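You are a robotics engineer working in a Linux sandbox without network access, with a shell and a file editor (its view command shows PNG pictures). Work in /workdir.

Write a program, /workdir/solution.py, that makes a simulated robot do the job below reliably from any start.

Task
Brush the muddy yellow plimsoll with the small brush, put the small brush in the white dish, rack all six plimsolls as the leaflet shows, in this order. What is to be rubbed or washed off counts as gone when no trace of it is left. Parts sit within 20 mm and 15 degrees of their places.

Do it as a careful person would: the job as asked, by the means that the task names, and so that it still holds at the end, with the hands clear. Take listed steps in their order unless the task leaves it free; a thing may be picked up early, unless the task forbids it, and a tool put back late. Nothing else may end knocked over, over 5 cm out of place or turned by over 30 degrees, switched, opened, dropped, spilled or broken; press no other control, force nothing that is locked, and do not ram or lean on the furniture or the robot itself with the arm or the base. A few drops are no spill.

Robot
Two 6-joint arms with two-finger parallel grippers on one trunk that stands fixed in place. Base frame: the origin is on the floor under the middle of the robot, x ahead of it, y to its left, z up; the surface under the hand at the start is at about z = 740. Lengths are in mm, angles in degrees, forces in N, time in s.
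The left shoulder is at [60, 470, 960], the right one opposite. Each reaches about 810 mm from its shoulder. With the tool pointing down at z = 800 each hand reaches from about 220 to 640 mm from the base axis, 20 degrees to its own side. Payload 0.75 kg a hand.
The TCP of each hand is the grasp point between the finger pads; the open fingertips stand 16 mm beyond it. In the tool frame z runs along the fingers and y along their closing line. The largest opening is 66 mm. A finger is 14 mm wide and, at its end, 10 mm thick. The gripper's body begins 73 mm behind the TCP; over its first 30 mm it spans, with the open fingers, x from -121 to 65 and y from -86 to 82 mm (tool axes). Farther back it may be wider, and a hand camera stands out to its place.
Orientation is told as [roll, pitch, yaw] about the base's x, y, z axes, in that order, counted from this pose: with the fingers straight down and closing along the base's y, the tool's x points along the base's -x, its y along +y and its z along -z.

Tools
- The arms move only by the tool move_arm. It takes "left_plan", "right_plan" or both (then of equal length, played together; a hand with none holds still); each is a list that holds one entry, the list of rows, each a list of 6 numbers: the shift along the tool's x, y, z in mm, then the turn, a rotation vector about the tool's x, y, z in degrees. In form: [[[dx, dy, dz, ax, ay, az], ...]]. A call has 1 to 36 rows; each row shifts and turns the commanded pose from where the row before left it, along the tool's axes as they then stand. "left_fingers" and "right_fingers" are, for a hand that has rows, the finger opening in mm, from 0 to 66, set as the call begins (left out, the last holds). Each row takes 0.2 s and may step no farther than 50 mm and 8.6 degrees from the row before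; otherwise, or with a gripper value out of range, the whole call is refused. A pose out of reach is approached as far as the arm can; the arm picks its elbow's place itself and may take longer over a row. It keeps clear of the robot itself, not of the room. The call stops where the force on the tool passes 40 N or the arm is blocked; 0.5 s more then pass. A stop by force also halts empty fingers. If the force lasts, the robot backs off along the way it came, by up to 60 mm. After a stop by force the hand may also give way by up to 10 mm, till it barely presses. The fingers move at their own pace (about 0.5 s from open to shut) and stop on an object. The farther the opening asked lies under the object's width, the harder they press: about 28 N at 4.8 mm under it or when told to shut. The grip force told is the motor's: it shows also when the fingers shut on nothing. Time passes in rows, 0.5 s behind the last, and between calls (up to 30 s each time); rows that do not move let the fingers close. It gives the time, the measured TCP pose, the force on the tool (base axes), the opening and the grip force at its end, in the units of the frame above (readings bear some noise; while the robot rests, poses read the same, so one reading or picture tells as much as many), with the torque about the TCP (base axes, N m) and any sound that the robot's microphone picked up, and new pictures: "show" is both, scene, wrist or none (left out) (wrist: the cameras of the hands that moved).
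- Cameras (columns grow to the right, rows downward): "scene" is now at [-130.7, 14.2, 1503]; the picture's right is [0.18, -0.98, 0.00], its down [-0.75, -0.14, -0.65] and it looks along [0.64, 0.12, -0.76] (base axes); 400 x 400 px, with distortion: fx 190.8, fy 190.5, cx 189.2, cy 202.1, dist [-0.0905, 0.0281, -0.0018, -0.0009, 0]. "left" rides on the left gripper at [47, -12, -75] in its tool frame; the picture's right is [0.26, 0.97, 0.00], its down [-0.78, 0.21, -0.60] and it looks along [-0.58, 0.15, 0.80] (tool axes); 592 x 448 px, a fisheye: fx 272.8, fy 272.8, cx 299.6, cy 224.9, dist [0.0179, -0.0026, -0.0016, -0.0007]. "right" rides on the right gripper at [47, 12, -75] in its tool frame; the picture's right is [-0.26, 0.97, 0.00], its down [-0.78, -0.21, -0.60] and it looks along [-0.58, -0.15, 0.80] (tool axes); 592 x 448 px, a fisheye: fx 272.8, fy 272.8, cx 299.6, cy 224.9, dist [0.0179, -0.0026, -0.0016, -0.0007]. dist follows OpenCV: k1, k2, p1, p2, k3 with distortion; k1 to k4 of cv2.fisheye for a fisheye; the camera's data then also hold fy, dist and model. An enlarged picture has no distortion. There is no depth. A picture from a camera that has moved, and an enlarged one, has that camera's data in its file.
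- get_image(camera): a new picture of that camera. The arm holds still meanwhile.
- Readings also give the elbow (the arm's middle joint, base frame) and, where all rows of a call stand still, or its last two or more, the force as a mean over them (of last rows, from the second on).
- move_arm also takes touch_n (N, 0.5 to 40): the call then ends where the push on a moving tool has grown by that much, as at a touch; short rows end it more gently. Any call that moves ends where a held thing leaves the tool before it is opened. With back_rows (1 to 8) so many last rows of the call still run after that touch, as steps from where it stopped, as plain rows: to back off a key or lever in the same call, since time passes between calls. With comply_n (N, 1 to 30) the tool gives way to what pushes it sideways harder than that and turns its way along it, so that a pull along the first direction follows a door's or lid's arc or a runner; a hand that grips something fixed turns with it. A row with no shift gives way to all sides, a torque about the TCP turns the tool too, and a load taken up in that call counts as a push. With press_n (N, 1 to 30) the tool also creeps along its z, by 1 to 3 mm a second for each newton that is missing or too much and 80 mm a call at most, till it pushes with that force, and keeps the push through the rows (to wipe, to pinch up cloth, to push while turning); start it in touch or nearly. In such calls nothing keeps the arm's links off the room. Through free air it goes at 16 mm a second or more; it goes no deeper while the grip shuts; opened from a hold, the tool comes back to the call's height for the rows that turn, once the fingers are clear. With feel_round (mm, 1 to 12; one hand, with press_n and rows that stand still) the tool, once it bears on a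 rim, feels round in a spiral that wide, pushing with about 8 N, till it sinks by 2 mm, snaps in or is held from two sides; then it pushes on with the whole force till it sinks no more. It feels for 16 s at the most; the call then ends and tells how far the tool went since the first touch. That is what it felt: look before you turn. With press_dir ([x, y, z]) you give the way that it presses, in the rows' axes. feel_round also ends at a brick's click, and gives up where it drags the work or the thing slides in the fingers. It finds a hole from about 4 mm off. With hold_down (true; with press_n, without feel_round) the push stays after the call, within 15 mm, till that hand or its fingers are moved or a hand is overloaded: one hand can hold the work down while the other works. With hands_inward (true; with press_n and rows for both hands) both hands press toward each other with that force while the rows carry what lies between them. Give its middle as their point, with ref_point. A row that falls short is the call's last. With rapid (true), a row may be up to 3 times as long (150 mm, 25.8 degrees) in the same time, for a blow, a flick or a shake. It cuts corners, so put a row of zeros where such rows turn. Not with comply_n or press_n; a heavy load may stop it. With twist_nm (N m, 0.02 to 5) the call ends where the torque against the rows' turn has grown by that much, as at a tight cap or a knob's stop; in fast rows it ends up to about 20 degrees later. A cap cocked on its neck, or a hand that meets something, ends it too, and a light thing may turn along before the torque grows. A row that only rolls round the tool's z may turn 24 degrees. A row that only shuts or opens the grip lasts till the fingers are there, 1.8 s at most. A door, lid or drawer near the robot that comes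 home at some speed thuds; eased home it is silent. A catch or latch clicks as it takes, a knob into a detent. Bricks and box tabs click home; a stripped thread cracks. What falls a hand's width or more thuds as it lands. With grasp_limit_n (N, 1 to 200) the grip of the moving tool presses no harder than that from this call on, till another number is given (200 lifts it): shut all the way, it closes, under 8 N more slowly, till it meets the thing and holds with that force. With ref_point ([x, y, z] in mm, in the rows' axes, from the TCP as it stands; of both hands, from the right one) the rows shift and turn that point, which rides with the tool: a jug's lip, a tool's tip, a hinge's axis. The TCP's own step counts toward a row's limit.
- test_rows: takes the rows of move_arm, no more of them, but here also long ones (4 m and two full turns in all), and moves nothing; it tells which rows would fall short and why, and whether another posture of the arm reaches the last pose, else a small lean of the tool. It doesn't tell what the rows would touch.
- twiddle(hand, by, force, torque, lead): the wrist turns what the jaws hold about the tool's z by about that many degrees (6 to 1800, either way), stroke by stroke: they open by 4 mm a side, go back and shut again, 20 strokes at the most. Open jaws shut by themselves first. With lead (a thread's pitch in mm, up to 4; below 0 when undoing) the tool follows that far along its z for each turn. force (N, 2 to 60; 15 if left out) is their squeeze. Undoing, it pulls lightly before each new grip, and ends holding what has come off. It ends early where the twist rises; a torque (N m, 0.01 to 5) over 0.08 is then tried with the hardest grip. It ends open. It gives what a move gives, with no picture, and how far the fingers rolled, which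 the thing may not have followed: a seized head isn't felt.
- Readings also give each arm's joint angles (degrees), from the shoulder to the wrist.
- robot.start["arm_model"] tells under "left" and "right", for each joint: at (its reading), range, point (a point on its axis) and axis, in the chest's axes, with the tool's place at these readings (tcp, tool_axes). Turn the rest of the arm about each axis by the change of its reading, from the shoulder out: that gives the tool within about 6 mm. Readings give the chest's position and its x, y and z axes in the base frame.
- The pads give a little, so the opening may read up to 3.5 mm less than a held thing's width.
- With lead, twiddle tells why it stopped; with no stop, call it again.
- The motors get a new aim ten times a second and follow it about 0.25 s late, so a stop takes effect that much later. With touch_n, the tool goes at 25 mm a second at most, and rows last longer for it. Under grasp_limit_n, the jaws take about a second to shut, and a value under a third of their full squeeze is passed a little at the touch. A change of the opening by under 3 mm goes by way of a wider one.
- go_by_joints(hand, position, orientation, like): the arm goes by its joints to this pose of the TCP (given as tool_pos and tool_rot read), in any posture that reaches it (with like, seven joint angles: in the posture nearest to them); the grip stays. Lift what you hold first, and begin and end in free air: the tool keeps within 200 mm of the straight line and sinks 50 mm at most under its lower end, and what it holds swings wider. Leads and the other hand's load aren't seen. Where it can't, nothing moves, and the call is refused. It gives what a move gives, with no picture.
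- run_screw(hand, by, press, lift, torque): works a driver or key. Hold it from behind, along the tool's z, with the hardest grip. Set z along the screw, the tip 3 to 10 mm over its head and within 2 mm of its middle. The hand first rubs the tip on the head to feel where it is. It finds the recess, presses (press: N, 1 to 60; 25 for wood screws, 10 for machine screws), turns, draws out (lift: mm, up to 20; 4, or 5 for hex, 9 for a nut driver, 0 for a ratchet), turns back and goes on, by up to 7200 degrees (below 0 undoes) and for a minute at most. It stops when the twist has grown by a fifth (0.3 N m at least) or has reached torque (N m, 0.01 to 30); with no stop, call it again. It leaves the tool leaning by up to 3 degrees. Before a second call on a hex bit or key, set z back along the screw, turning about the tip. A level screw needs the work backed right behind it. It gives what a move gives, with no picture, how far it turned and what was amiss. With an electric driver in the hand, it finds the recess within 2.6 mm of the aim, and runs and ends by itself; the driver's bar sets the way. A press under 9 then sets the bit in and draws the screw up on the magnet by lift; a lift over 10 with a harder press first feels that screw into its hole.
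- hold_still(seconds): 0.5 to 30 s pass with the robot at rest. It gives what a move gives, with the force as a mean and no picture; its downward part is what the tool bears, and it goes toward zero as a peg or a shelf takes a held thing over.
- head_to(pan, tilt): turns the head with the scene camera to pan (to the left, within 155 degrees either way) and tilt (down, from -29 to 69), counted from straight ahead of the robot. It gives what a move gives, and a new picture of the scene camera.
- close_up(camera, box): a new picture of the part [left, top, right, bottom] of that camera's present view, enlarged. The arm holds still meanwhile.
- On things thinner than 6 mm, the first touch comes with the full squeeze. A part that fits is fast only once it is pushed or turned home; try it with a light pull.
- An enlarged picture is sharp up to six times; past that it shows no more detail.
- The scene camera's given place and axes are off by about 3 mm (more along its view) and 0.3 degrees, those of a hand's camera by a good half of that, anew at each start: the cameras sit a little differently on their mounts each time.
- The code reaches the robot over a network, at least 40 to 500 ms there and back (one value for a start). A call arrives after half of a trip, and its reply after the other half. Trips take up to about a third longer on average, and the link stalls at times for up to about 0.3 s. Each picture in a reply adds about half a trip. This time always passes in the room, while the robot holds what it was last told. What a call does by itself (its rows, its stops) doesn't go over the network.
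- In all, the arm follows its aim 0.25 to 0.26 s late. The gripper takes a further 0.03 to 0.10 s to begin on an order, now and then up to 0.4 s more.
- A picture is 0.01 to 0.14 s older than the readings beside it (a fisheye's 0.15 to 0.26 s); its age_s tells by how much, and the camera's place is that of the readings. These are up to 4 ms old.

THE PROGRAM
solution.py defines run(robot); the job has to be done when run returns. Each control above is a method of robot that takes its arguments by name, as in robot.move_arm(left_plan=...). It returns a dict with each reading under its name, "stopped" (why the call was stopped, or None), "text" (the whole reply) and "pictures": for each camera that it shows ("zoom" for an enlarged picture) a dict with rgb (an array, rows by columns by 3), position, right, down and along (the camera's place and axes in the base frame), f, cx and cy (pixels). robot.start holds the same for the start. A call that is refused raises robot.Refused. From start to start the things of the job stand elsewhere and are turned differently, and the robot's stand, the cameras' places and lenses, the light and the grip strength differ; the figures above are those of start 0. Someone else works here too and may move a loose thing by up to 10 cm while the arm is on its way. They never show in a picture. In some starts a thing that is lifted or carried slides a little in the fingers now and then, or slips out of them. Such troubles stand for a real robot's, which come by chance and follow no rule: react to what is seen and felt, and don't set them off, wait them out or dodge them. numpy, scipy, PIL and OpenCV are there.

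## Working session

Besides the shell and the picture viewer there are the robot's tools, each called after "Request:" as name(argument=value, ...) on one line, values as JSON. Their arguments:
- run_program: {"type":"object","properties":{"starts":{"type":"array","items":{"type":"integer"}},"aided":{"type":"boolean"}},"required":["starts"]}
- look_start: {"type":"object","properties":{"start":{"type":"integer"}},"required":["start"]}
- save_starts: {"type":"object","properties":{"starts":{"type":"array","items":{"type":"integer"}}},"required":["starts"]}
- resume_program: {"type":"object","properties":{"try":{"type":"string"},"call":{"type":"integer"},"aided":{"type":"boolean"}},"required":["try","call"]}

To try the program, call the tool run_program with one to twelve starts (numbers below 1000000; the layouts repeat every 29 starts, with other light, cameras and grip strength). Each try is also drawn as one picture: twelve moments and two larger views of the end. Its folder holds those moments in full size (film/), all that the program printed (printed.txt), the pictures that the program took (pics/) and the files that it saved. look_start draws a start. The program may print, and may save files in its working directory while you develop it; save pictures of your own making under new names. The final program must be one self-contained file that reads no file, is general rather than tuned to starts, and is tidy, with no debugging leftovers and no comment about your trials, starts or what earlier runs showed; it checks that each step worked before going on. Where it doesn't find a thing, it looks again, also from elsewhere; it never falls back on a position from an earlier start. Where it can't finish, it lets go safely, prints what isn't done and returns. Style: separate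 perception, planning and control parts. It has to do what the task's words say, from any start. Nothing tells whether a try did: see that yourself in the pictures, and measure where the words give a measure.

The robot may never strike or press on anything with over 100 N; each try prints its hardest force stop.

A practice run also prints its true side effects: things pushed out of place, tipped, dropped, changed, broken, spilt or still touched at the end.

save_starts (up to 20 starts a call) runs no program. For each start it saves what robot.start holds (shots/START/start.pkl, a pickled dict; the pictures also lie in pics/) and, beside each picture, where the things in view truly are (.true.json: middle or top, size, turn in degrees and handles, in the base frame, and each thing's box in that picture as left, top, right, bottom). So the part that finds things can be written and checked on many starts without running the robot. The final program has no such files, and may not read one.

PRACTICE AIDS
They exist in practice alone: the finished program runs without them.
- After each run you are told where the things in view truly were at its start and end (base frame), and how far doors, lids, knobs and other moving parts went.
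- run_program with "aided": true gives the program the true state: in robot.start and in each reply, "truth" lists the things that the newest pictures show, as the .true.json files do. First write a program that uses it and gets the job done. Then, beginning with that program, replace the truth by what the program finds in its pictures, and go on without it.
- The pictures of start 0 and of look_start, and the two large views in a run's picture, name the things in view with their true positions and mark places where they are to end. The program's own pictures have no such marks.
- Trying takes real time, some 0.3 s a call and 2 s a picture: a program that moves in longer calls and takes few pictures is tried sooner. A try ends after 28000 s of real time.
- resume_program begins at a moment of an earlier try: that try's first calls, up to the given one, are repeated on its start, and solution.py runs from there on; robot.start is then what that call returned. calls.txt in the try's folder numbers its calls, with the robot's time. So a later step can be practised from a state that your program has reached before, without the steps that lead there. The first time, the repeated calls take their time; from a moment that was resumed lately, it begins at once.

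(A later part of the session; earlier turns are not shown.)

View /workdir/dev/m.png

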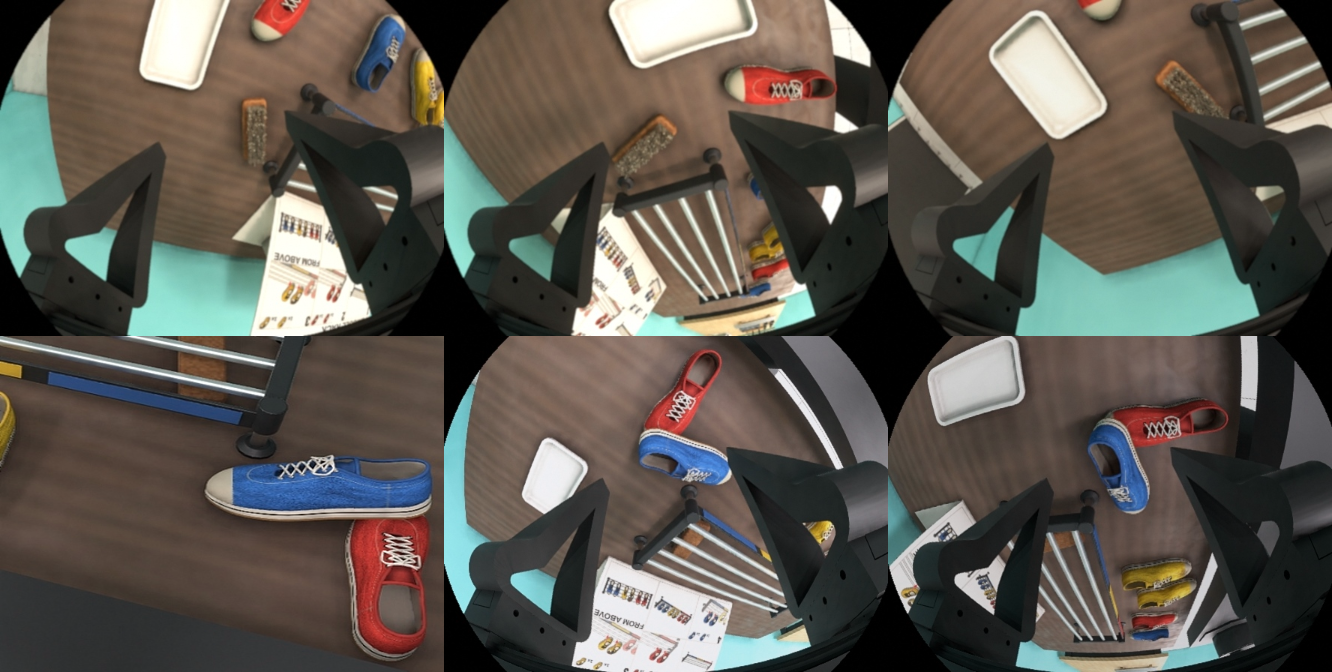

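```bash
cd /workdir; wc -l src/*.py; cat /tmp/t12.txt | tail -40; ps aux | grep t12 | head
```

```text
   224 src/p1_geometry.py
   268 src/p2_shapes.py
   501 src/p3_perception.py
   432 src/p4a_planning.py
   342 src/p4b_pushing.py
   435 src/p5_control.py
   215 src/p6_job.py
  2417 total
0 PUSH(b,inf) (358,151,0,-169)STOP-[2s] b:r2.2 x0 c0 b-90 n40 b:r4.7@(325,-50,0,0) b:r0.6 rrp:l0.2 lrp:r5.1@(350,-75,0,-23) lrp:l1.7 ryp:l0.5 lyp:l0.5 lbp:l1.0 rbp:l6.3@(300,0,0,-112) rbp:l3.2
1 (363,146,0,-177)STOP-[3s] b:r10.0@(375,-175,0,-158)[5s] b:r1.7 x0 c0 b-90 n24 b:r4.6@(500,-125,0,23) b:r0.3 rrp:l0.2 lrp:r5.1@(350,-75,0,-45) lrp:l1.7 lyp:l0.2 ryp:l0.9 lbp:l0.9 rbp:l6.4@(350,-25,0,112) rbp:r3.1
2 (348,166,0,173)STOP(325,150,0,-135)[3s] lyp:l0.5 b:r1.1 x0 c0 b-90 n32 b:r0.0 rrp:l0.2 lrp:r5.3@(350,-75,0,-23) lrp:l1.9 ryp:l2.0 lyp:l0.5 lbp:l1.1 rbp:l6.4@(350,-25,0,-45) rbp:r3.3
3 CLEAR PUSH(b,inf) PUSH(b,inf) PUSH(b,inf) PUSH(b,6) PULL(b,inf) (305,187,0,-178)STOP(300,0,0,-135)[13s] lyp:l0.0 b:r2.2 x-15 c-12 b-90 n12 b:r0.0 rrp:l0.4 lrp:r5.8@(300,100,0,23)[7s] lrp:l1.4 ryp:l0.3 lyp:l0.5 lbp:r3.2@(275,0,0,-135)[6s] lbp:l0.2 rbp:l2.2
4 (345,183,0,177)STOP(350,175,0,-158)[12s] lyp:l0.4 b:r12.6@(300,-150,0,90)[14s] b:l2.0 x15 c12 b90 n22 b:l5.4@(300,-150,0,90)[126s] b:r0.0 rrp:l0.2 lrp:l1.7 lyp:l0.3 ryp:l0.5 lbp:l0.9 rbp:l3.3
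5 PUSH(b,7) (376,149,0,178)STOP-[7s] b:r3.0 x0 c0 b-90 n34 b:r4.7@(525,-125,0,23)[6s] b:r0.3 rrp:l0.2 lrp:r4.6@(325,-50,0,-45)[4s] lrp:l1.4 PUSH(ryp,inf) CLEAR PUSH(ryp,inf) PUSH(ryp,inf) PUSH(ryp,inf) PUSH(ryp,inf) PUSH(ryp,inf) PUSH(ryp,inf) PUSH(ryp,inf) PUSH(ryp,inf) FAIL lyp:l0.2 lbp:l1.3 rbp:l6.5@(375,0,0,90)[4s] rbp:r3.3
6 PUSH(b,inf) PUSH(b,inf) (313,158,0,174)STOP(300,175,0,-135)[18s] lyp:l0.4 b:r2.0 x0 c0 b90 n26 b:r0.0 rrp:l0.4 lrp:l1.4 ryp:l0.7 lyp:l0.5 lbp:l0.2 rbp:l2.0
7 PUSH(b,inf) (382,115,0,158)STOP(350,100,0,-180)[3s] lyp:l0.4 b:r1.0 x0 c0 b-90 n34 b:r0.0 rrp:l0.3 lrp:r6.1@(300,-150,0,-90) lrp:l2.4 ryp:l0.5 lyp:l0.5 lbp:l1.2 rbp:l6.4@(350,-25,0,-45)[4s] rbp:r3.3
8 CLEAR PUSH(b,inf) PUSH(b,inf) PUSH(b,inf) PUSH(b,inf) (422,4,0,-165)STOP-[3s] PUSH(b,inf) FAIL PUSH(b,inf) FAIL rrp:l0.4 lrp:r5.8@(400,-100,0,-23) lrp:l2.3 lyp:r4.7@(375,0,0,-135) lyp:l1.1 ryp:l8.1@(400,25,0,-90)[5s] ryp:l4.8 lbp:r1.1 rbp:l4.8@(350,0,0,90) rbp:r1.7
9 (369,118,0,175)STOP-[3s] b:r6.2 x-15 c-12 b-90 n38 b:r4.7@(550,-125,0,23) b:r0.3 rrp:l0.3 lrp:r5.4@(325,-100,0,-23) lrp:l1.9 ryp:l0.5 lyp:l0.5 lbp:l1.5 rbp:l4.1
agent     5485  0.0  0.0   4320  2692 ?        S    21:45   0:00 grep t12
```

```bash
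cd /workdir; cat src/p1_geometry.py src/p2_shapes.py
```

```text
"""Brush the muddy plimsoll, put the brush in the dish, rack the six plimsolls.

The file has five parts:
  geometry    frames, the arm's kinematics and the shapes of the things
  perception  fits those shapes to pictures, and calibrates the arms by doing so
  planning    chooses grasps, stopping places, paths and brush strokes
  control     moves the arms and checks each step
  the job     the steps of the task, in their order
Lengths are in mm, angles in degrees; a pose is a 4 x 4 matrix.
"""
import heapq
import itertools
from contextlib import contextmanager
from dataclasses import dataclass, replace
from functools import partial, reduce

import cv2
import numpy as np
from numpy.lib.stride_tricks import sliding_window_view
from scipy import ndimage
from scipy.interpolate import PchipInterpolator, griddata
from scipy.spatial import ConvexHull
from scipy.spatial.transform import Rotation


class Trouble(Exception):
    """A step did not work; the message says what was seen or felt."""


# =============================================================================
# Geometry: frames
# =============================================================================

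X, Y, Z = 0, 1, 2
TABLE_Z = 740.0
HANDS = ("left", "right")


def other(hand):
    return HANDS[1 - HANDS.index(hand)]


def unit(v):
    return v / (np.linalg.norm(v, axis=-1, keepdims=True) + 1e-12)


def shift(x=0.0, y=0.0, z=0.0):
    pose = np.eye(4)
    pose[:3, 3] = x, y, z
    return pose


def turn(axis, degrees):
    c, s = np.cos(np.radians(degrees)), np.sin(np.radians(degrees))
    i, j = (axis + 1) % 3, (axis + 2) % 3
    pose = np.eye(4)
    pose[i, i], pose[i, j], pose[j, i], pose[j, j] = c, -s, s, c
    return pose


def flat(x, y, z, yaw):
    return shift(x, y, z) @ turn(Z, yaw)


def inverse(pose):
    out = np.eye(4)
    out[:3, :3] = pose[:3, :3].T
    out[:3, 3] = -pose[:3, :3].T @ pose[:3, 3]
    return out


def carry(pose, points):
    """The points of a frame, told in its parent frame."""
    return np.asarray(points, float) @ pose[:3, :3].T + pose[:3, 3]


def nudge(pose, step):
    """The pose shifted by step[:3] and turned about its origin by step[3:], in the parent's axes."""
    out = pose.copy()
    out[:3, :3] = cv2.Rodrigues(np.radians(step[3:]))[0] @ pose[:3, :3]
    out[:3, 3] += step[:3]
    return out


def step_between(a, b):
    """The shift and rotation vector that lead from pose a to pose b, in a's axes."""
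    between = inverse(a) @ b
    return np.r_[between[:3, 3], Rotation.from_matrix(between[:3, :3]).as_rotvec(degrees=True)]


def gap(a, b):
    """How far apart two poses are, in mm and in degrees."""
    step = step_between(a, b)
    return np.linalg.norm(step[:3]), np.linalg.norm(step[3:])


def blend(a, b, part):
    return a @ nudge(np.eye(4), step_between(a, b) * part)


def yaw_of(pose):
    return np.degrees(np.arctan2(pose[Y, X], pose[X, X]))


def tilt_of(pose):
    return np.degrees(np.arccos(np.clip(pose[Z, Z], -1, 1)))


def grid(*axes):
    return np.array(list(itertools.product(*axes)), float)


class Solid:
    """The convex hull of some points."""

    def __init__(self, points):
        hull = ConvexHull(points)
        self.corners = hull.points[hull.vertices]
        self.faces = np.unique(hull.equations.round(3), axis=0)
        self.triangles = hull.points[hull.simplices]
        self.middle = (self.corners.min(0) + self.corners.max(0)) / 2
        self.radius = np.linalg.norm(self.corners - self.middle, axis=1).max()

    def distance(self, points):
        """A lower bound of each point's distance; negative inside."""
        return (points @ self.faces[:, :3].T + self.faces[:, 3]).max(-1)

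    def hides(self, eye, points, margin=0.0):
        """Whether the solid, grown by a margin, lies between the eye and each point."""
        height = self.faces[:, :3] @ eye + self.faces[:, 3] - margin
        slope = (points - eye) @ self.faces[:, :3].T
        part = -height / np.where(slope == 0, 1e-9, slope)
        enter = np.where(slope < 0, part, 0).max(1)
        leave = np.where(slope >= 0, part, 0.99).min(1)
        return enter < np.minimum(leave, 0.99)

    def skin(self, spacing):
        """Points on the surface, about so far apart."""
        points = []
        for a, b, c in self.triangles:
            n = int(max(np.linalg.norm(e) for e in (a - b, b - c, c - a)) / spacing) + 1
            points += [a + (b - a) * i / n + (c - a) * j / n
                       for i in range(n + 1) for j in range(n + 1 - i)]
        points = np.array(points)
        first = np.unique((points / spacing).round(), axis=0, return_index=True)[1]
        return np.vstack([self.corners, points[first]])


def box(xs, ys, zs):
    return Solid(grid(xs, ys, zs))


def compass(count):
    """Unit vectors evenly round the circle."""
    angle = np.linspace(0, 2 * np.pi, count, endpoint=False)
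    return np.c_[np.cos(angle), np.sin(angle)]


def prism(outline, zs):
    return Solid([(x, y, z) for x, y in outline for z in zs])


# =============================================================================
# Geometry: the arms
# =============================================================================

SHOULDER = {"left": shift(60, 470, 960), "right": shift(60, -470, 960)}
MIRROR = {"left": -1.0, "right": 1.0}
UPPER_ARM, FOREARM, WRIST_TO_TCP, ELBOW_OFFSET = 305.8, 300.0, 199.8, 11.23
POINTING_DOWN = turn(Y, 180)
FULLY_OPEN = 66.0


def arm_frames(hand, joints):
    """The poses of the upper arm, the forearm and the tool at these six joint angles."""
    m = MIRROR[hand]
    upper = SHOULDER[hand] @ turn(Z, m * joints[0]) @ turn(Y, joints[1] + ELBOW_OFFSET)
    fore = upper @ shift(z=UPPER_ARM) @ turn(Y, joints[2] - ELBOW_OFFSET)
    wrist = fore @ shift(z=FOREARM) @ turn(Z, m * joints[3]) @ turn(Y, joints[4])
    return upper, fore, wrist @ turn(Z, m * joints[5]) @ shift(z=WRIST_TO_TCP)


def tool_at(hand, joints):
    return arm_frames(hand, joints)[2]


def joints_for(hand, tool):
    """The elbow-up joint angles that give this tool pose, or None beyond reach."""
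    wrist = tool[:3, 3] - tool[:3, Z] * WRIST_TO_TCP - SHOULDER[hand][:3, 3]
    far = np.linalg.norm(wrist)
    bend = (far ** 2 - UPPER_ARM ** 2 - FOREARM ** 2) / (2 * UPPER_ARM * FOREARM)
    if abs(bend) > 1:
        return None
    rise = np.arccos((UPPER_ARM ** 2 + far ** 2 - FOREARM ** 2) / (2 * UPPER_ARM * far))
    swing, upper, bend = np.degrees([np.arctan2(wrist[Y], wrist[X]),
                                     np.arccos(wrist[Z] / far) - rise, np.arccos(bend)])
    rest = (turn(Z, swing) @ turn(Y, upper + bend)).T[:3, :3] @ tool[:3, :3]
    roll, pitch, spin = np.degrees([np.arctan2(rest[Y, Z], rest[X, Z]),
                                    np.arccos(np.clip(rest[Z, Z], -1, 1)),
                                    np.arctan2(rest[Z, Y], -rest[Z, X])])
    m = MIRROR[hand]
    return np.array([m * swing, upper - ELBOW_OFFSET, bend + ELBOW_OFFSET, m * roll, pitch, m * spin])


FINGER_CORNERS = np.array([(x, y, z) for x, z, thick in (
    (10, 16, 10), (18, -12, 21), (28, -42, 25), (30, -70, 27),
    (-4, 16, 10), (-13, -12, 21), (-26, -52, 24), (-24, -70, 27)) for y in (0, thick)], float)
FINGERS = {side: Solid(FINGER_CORNERS * (1, side, 1)) for side in (1, -1)}
HAND_BODY = (box((-40, 32), (-86, 86), (-125, -70)), box((-121, -30), (-26, 26), (-125, -66)),
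             box((30, 66), (-26, 26), (-110, -68)), box((-35, 35), (-35, 35), (-235, -125)))
ARM_LINK = box((-40, 40), (-40, 40), (-30, 330))
STAND = box((-300, 180), (-800, 800), (0, 840))     # the robot keeps its hands out of this
FINGER_SKIN = {side: solid.skin(7) for side, solid in FINGERS.items()}
BODY_SKIN = np.vstack([solid.skin(22) for solid in HAND_BODY])


def finger_solids(tool, opening):
    return [(tool @ shift(y=side * opening / 2), solid) for side, solid in FINGERS.items()]


def finger_points(opening):
    return np.vstack([skin + (0, side * opening / 2, 0) for side, skin in FINGER_SKIN.items()])


# =============================================================================
# Geometry: the things
#
# Each shape has its origin on the surface that it stands on, and gives
#   solids   convex parts, for clearance and for what hides what
#   marks    (tint, weight, points): the tints expected on it and around it
#   edges()  (tint, points, outward, along): where a tint ends, seen from an eye
# What is carried also gives its skin, its width between the fingers, and
#   holds    (cost, pose): where the TCP may take it, from straight above
#   pinches  tool poses that get hold of just an end of it, enough to drag it
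# =============================================================================

def skyline(points, normals, eye, axes=(0, 1)):
    """The places where a gridded surface turns away from the eye."""
    facing = (normals * unit(eye - points)).sum(-1)
    both, found = np.concatenate([points, normals], -1), []
    for axis in axes:
        f, b = np.moveaxis(facing, axis, 0), np.moveaxis(both, axis, 0)
        turns = f[:-1] * f[1:] < 0
        part = (f[:-1][turns] / (f[:-1][turns] - f[1:][turns]))[:, None]
        found.append(b[:-1][turns] * (1 - part) + b[1:][turns] * part)
    found = np.vstack(found)
    return found[:, :3], found[:, 3:], np.cross(found[:, 3:], eye - found[:, :3])


def oval(half_x, half_y, z, count=20):
    ring = compass(count)
    return np.c_[np.sign(ring) * np.abs(ring) ** 0.6 * (half_x, half_y), np.full(count, z)]


class Plimsoll:
    """Toe towards +x; side is 1 for a left shoe and -1 for a right one."""

    # x, inner y, outer y, top of the sole, top of the upper, lean, and two fullness exponents
    SECTIONS = np.array([
        [-73.6, -1.7, 4.2, 15.4, 42.7, -0.5, 0.51, 0.81],
        [-71.6, -9.3, 11.0, 15.4, 45.4, -0.3, 0.47, 0.83],
        [-66.0, -15.4, 16.7, 15.0, 45.1, 0.0, 0.41, 0.84],
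        [-56.0, -19.0, 20.2, 14.0, 42.9, -0.1, 0.41, 0.81],
        [-42.0, -18.6, 20.8, 13.2, 41.2, -0.7, 0.45, 0.74],
        [-26.0, -16.4, 21.1, 12.8, 45.8, -2.0, 0.56, 0.74],
        [-12.0, -15.4, 21.8, 12.8, 43.3, -1.5, 0.61, 0.69],
        [2.0, -18.3, 24.0, 13.0, 34.6, -0.4, 0.67, 0.55],
        [18.0, -23.2, 25.8, 12.6, 33.7, -0.6, 0.72, 0.60],
        [34.0, -25.4, 24.8, 12.2, 32.3, -0.2, 0.77, 0.69],
        [46.0, -26.1, 22.9, 12.3, 30.1, -0.2, 0.80, 0.74],
        [55.6, -24.7, 18.7, 12.4, 26.4, 0.1, 0.82, 0.75],
        [64.0, -20.5, 13.0, 12.6, 23.5, 0.0, 0.85, 0.75],
        [71.0, -14.0, 6.0, 13.0, 19.5, 0.0, 0.85, 0.75],
        [75.0, -6.0, -2.0, 13.0, 14.5, 0.0, 0.85, 0.75]])
    CANVAS_END, TOE_MIDDLE = 11, np.array([52.0, 0, 28])
    yaws = np.arange(-180, 180, 10)
    width, pinches = 39.0, ()

    def __init__(self, colour, side):
        self.colour, self.side = colour, side
        self.canvas, self.normals, lengthwise, across = self.surface(0, self.CANVAS_END, 34, 25)
        self.hems = [(np.s_[:, 0], -across, lengthwise), (np.s_[:, -1], across, lengthwise),
                     (np.s_[-1, :], lengthwise, across)]
        whole = self.surface(0, len(self.SECTIONS) - 1, len(self.SECTIONS), 7)[0]
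        self.solids = [Solid(np.vstack([part.reshape(-1, 3), part[:, [0, -1]].reshape(-1, 3) * (1, 1, 0)]))
                       for part in (whole[[0, 2, 3, 5, 6]], whole[[6, 8, 10, 12, 14]])]
        self.uppers = [Solid(whole[rows].reshape(-1, 3)) for rows in ([0, 2, 3, 5, 6], [6, 7], [7, 8, 10, 11])]
        self.sole = Solid(np.vstack([whole[:, [0, -1]].reshape(-1, 3) * (0.97, 0.85, z) for z in (0, 0.8)]))
        self.skin = np.vstack([solid.skin(14) for solid in self.solids])
        self.toe = self.surface(8, 14, 30, 41)[0].reshape(-1, 3)
        self.holds = [(cost, shift(x, side * y, 24))
                      for cost, x, y in ((0, -25, 2.3), (0.2, -38, 1.4), (0.6, -50, 0.8))]
        self.anchor = colour, np.array([25.0, 0, 30])
        self.marks = [(colour, 1.0, self.canvas[2::3, 4:21:4].reshape(-1, 3)),
                      ("white", 0.3, grid((61, 67), np.array([-12, -4, 4]) * side, [22])),
                      (colour, -0.8, oval(90, 42, 25))]

    def surface(self, first, last, rows, columns):
        """Points, normals and both tangents of the upper between two of its sections."""
        loft = PchipInterpolator(np.arange(len(self.SECTIONS)), self.SECTIONS)
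        x, inner, outer, sole, top, lean, a, b = loft(np.linspace(first, last, rows)).T[..., None]
        even = np.linspace(0, np.pi, columns)
        angle = even / 2 + np.pi * (1 - np.cos(even)) / 4
        c, rise = np.cos(angle), np.abs(np.sin(angle)) ** b
        y = (inner + outer) / 2 + (outer - inner) / 2 * np.sign(c) * np.abs(c) ** a + lean * rise
        points = np.stack([x + 0 * y, self.side * y, sole + (top - sole) * rise], -1)
        lengthwise, across = np.gradient(points, axis=(0, 1))
        return points, unit(np.cross(across, lengthwise)) * self.side, lengthwise, across

    def edges(self, eye):
        points, outward, along = skyline(self.canvas, self.normals, eye)
        past = eye + 5 * (points + 2 * unit(outward) - eye)
        inner = np.any([part.hides(eye, past) for part in self.uppers], axis=0)
        parts = [(points[~inner], outward[~inner], along[~inner])]
        facing = (self.normals * unit(eye - self.canvas)).sum(-1)
        for hem, outward, along in self.hems:
            parts.append([a[hem][facing[hem] > 0.1] for a in (self.canvas, outward, along)])
        points, outward, along = (np.vstack(a) for a in zip(*parts))
        laces = (abs(points[:, Y]) < 11) & (points[:, Z] > 30) & (abs(points[:, X] + 20) < 42)
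        shown = ~(laces | self.sole.hides(eye, points))
        return [(self.colour, points[shown], outward[shown], along[shown])]

    def tipped(self, up):
        """The shoe with its side towards up * y uppermost; it is held between its sole and its vamp."""
        outer = up == self.side
        flank = self.canvas[2::3, ::1 if outer else -1]
        marks = [(self.colour, 1.0, flank[:, 1:7:2].reshape(-1, 3)), ("white", 0.4, flank[:, 0] * (1, 1, 0.6))]
        holds = [(cost, (x, up * 9, 17)) for cost, x in ((0, 16), (0.2, 26), (0.5, 6))]
        return Tipped(self, up * 115, 0, marks, holds, 34.0)


def toe_shift(before, after):
    """How far a shoe's toe has moved between two of its poses."""
    return np.linalg.norm(carry(after, Plimsoll.TOE_MIDDLE) - carry(before, Plimsoll.TOE_MIDDLE))


class Slab:
    """A block of one tint with rounded corners and edges: the brush's back, the dish's rim."""

    yaws = np.arange(-180, 180, 10)

    def __init__(self, tint, half_x, half_y, corner, low, high, fillet, spacing=4.0):
        self.tint = tint
        centres = np.array([(1, 1), (-1, 1), (-1, -1), (1, -1), (1, 1)]) * (half_x - corner, half_y - corner)
        ring = []
        for k, (a, b) in enumerate(zip(centres, centres[1:])):
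            ring += [(*a, 90 * k + angle) for angle in (0, 30, 60, 90)]
            parts = np.linspace(0, 1, int(np.linalg.norm(b - a) / spacing))[1:-1]
            ring += [(*(a + (b - a) * part), 90 * k + 90) for part in parts]
        x, y, bearing = np.array(ring).T[..., None]
        bearing, rise = np.radians(bearing), np.radians([-90, -60, -30, -1, 1, 30, 60, 90])
        self.normals = np.stack(np.broadcast_arrays(
            np.cos(bearing) * np.cos(rise), np.sin(bearing) * np.cos(rise), np.sin(rise)), -1)
        self.points = fillet * self.normals + np.stack(np.broadcast_arrays(
            x + (corner - fillet) * np.cos(bearing), y + (corner - fillet) * np.sin(bearing),
            np.where(rise > 0, high - fillet, low + fillet)), -1)
        outline = [(a * (half_x - cut), b * (half_y - 0.6 * corner + cut))
                   for a, b, cut in grid((1, -1), (1, -1), (0, 0.6 * corner))]
        self.solids = [prism(outline, (0, high))]
        self.anchor = tint, np.array([half_x - 5, 0, high])
        rim, outward = self.points[::3, 4], self.normals[::3, 4]
        self.marks = [(tint, 1.0, rim - 5 * outward), (tint, -0.9, rim + 14 * outward)]

    def edges(self, eye):
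        return [(self.tint, *skyline(self.points, self.normals, eye, axes=(1,)))]


class Brush(Slab):
    """A wooden back on grey bristles, which hide its underside."""

    def __init__(self):
        super().__init__("wood", 52.5, 18.3, 8.4, 16.6, 31.5, 3.5, spacing=2.5)
        self.normals[:, 0] = -self.normals[:, 3]
        self.core = box((-49, 49), (-14.5, 14.5), (0, 29))
        self.skin, self.width = self.solids[0].skin(12), 36.6
        self.holds = [((x / 24) ** 2, shift(x, 0, 24)) for x in (0, -15, 15, -30, 30, -40, 40)]
        self.pinches = [turn(Z, end) @ shift(x, 0, 25) @ turn(Y, lean) @ turn(Z, flip) @ POINTING_DOWN
                        for x, lean, flip in ((54, 30, 0), (48, 30, 180), (52, 48, 180)) for end in (0, 180)]

    def edges(self, eye):
        points, outward, along = skyline(self.points, self.normals, eye)
        shown = ~self.core.hides(eye, points)
        return [(self.tint, points[shown], outward[shown], along[shown])]

    def tipped(self):
        """The brush on its side; it is held between its back and its bristles."""
        marks = [(tint, weight, grid(np.linspace(-42, 42, 8), [y], zs))
                 for tint, weight, y, zs in (("wood", 1.0, 18.3, (22, 26)), ("steel", 0.6, 16, (4, 10)))]
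        return Tipped(self, 83, 0, marks, [((x / 24) ** 2, (x, 13, 15.7)) for x in (0, -15, 15, -30, 30)], 31.5)


class Tipped:
    """A shape that lies rolled over on its side, in a frame that stands level on the table."""

    yaws, pinches = np.arange(-180, 180, 10), ()

    def __init__(self, upright, roll, pitch, marks, holds, width):
        """The marks, and the points to hold it by, are told in the upright shape's frame."""
        self.upright, self.roll, self.width = upright, roll, width
        self.lie = turn(Y, pitch) @ turn(X, roll)
        skin = carry(self.lie, upright.skin)
        self.lie[1:3, 3] = -(skin[:, Y].min() + skin[:, Y].max()) / 2, -skin[:, Z].min()
        self.skin = carry(self.lie, upright.skin)
        self.solids = [Solid(carry(self.lie, solid.corners)) for solid in upright.solids]
        self.holds = [(cost, self.lie @ shift(*point) @ turn(X, -90 * np.sign(roll))) for cost, point in holds]
        self.marks = [(tint, weight, carry(self.lie, points)) for tint, weight, points in marks]
        tint, _, points = self.marks[0]
        self.anchor = tint, points[len(points) // 2]
        self.marks.append((tint, -0.8, oval(*(self.skin.max(0)[:2] + 16), 25)))

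    def edges(self, eye):
        turned = self.lie[:3, :3].T
        return [(tint, carry(self.lie, points), outward @ turned, along @ turned)
                for tint, points, outward, along in self.upright.edges(carry(inverse(self.lie), eye))]


class Rack:
    """Four bars along y; the front rail, at -x, bears a red, a yellow and a blue strip."""

    BARS_X, BAR_Z, BAR_RADIUS = (-54.4, -16.2, 22.0, 57.4), 58.3, 5.0
    STRIP_X, STRIP_Z, STRIP_HALF = -78.0, (34.7, 56.9), 73.3
    STRIP_Y = {"red": 165.0, "yellow": 0.0, "blue": -165.0}
    HALF_DEPTH, HALF_WIDTH, PAIR_HALF = 74.0, 255.3, 36.5
    TOP = BAR_Z + BAR_RADIUS
    yaws = np.arange(-30, 31, 2)

    def __init__(self):
        self.solids = [Solid([(x + a, y, self.BAR_Z + b) for a, b in compass(8) * 5.2 for y in (-250, 250)])
                       for x in self.BARS_X]
        self.solids.append(box((self.STRIP_X, -72), (-250, 250), (33, 59)))
        for y in (-self.HALF_WIDTH, self.HALF_WIDTH):
            self.solids.append(box((-70, 70), (y - 7.5, y + 7.5), (43, 64)))
            self.solids += [prism(compass(8) * radius + (x, y), (0, height))
                            for x in (-self.HALF_DEPTH, self.HALF_DEPTH) for radius, height in ((10.5, 69), (13.5, 7))]
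        self.anchor = "yellow", np.array([self.STRIP_X, 0, 46])
        self.marks = [(colour, 1.0, grid([self.STRIP_X], y + np.linspace(-66, 66, 12), [46]))
                      for colour, y in self.STRIP_Y.items()]
        self.marks.append(("steel", 1.0, grid(self.BARS_X, np.linspace(-220, 220, 7), [self.BAR_Z])))

    def edges(self, eye):
        bars = grid(self.BARS_X, np.linspace(-230, 230, 21), [self.BAR_Z])
        out = unit(np.cross(eye - bars, (0, 1, 0)))
        out = np.vstack([out, -out])
        found = [("steel", np.vstack([bars, bars]) + out * self.BAR_RADIUS, out, 0 * out + (0, 1, 0))]
        for colour, y in self.STRIP_Y.items():
            if unit(eye - (self.STRIP_X, y, 46))[X] < -0.15:
                long = grid([self.STRIP_X], y + np.linspace(-66, 66, 10), self.STRIP_Z)
                short = grid([self.STRIP_X], (y - self.STRIP_HALF, y + self.STRIP_HALF), np.linspace(39, 53, 6))
                outward = np.vstack([(long - (0, 0, 46)) * (0, 0, 1), (short - (0, y, 0)) * (0, 1, 0)])
                found.append((colour, np.vstack([long, short]), outward, np.cross(outward, (1, 0, 0))))
        return found

    def place_of(self, shoe):
        """Where the leaflet shows a shoe: over its colour's strip, heel to the front, left shoe at left."""
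        return shift(0, self.STRIP_Y[shoe.colour] + shoe.side * self.PAIR_HALF, self.TOP)


class Leaflet:
    """A card that leans back towards +x from its lower edge."""

    HALF_WIDTH, UP = 210.0, np.array([134.0, 0, 265])
    yaws = np.arange(-24, 25, 4)

    def __init__(self):
        self.solids = [Solid([(x, y, z) for x, z in ((0, 0), (134, 265), (193, 0)) for y in (-210, 210)])]
        self.anchor = "white", self.at([0.96], [-60])[0]
        self.marks = [("white", 1.0, np.vstack([self.at([0.96], np.linspace(-190, 0, 8)),
                                                self.at(np.linspace(0.5, 0.9, 5), (-202, 202))])),
                      ("white", -1.0, np.vstack([self.at([1.05], np.linspace(-190, 190, 8)),
                                                 self.at(np.linspace(0.5, 0.9, 5), (-224, 224))]))]

    def at(self, heights, ys):
        return np.array([self.UP * h + (0, y, 0) for h in heights for y in ys])

    def edges(self, eye):
        top = self.at([1], np.linspace(-200, 200, 20))
        sides = self.at(np.linspace(0.05, 0.95, 14), (-self.HALF_WIDTH, self.HALF_WIDTH))
        outward = np.vstack([0 * top + self.UP, sides * (0, 1, 0)])
        return [("white", np.vstack([top, sides]), outward, np.cross(outward, np.cross(self.UP, (0, 1, 0))))]


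BRUSH = Brush()
DISH = Slab("white", 77.0, 45.5, 17.5, 10.0, 16.8, 1.6)
RACK = Rack()
LEAFLET = Leaflet()
DISH_FLOOR = 4.0
COLOURS = ("red", "yellow", "blue")     # in the order of the leaflet's steps
PLIMSOLLS = {f"{word} {colour} plimsoll": Plimsoll(colour, side)
             for colour in COLOURS for word, side in (("left", 1), ("right", -1))}
SHAPES = {"rack": RACK, "leaflet": LEAFLET, "dish": DISH, **PLIMSOLLS, "brush": BRUSH}
TIPPED = {"brush": [BRUSH.tipped()], **{name: [shoe.tipped(1), shoe.tipped(-1)] for name, shoe in PLIMSOLLS.items()}}
```

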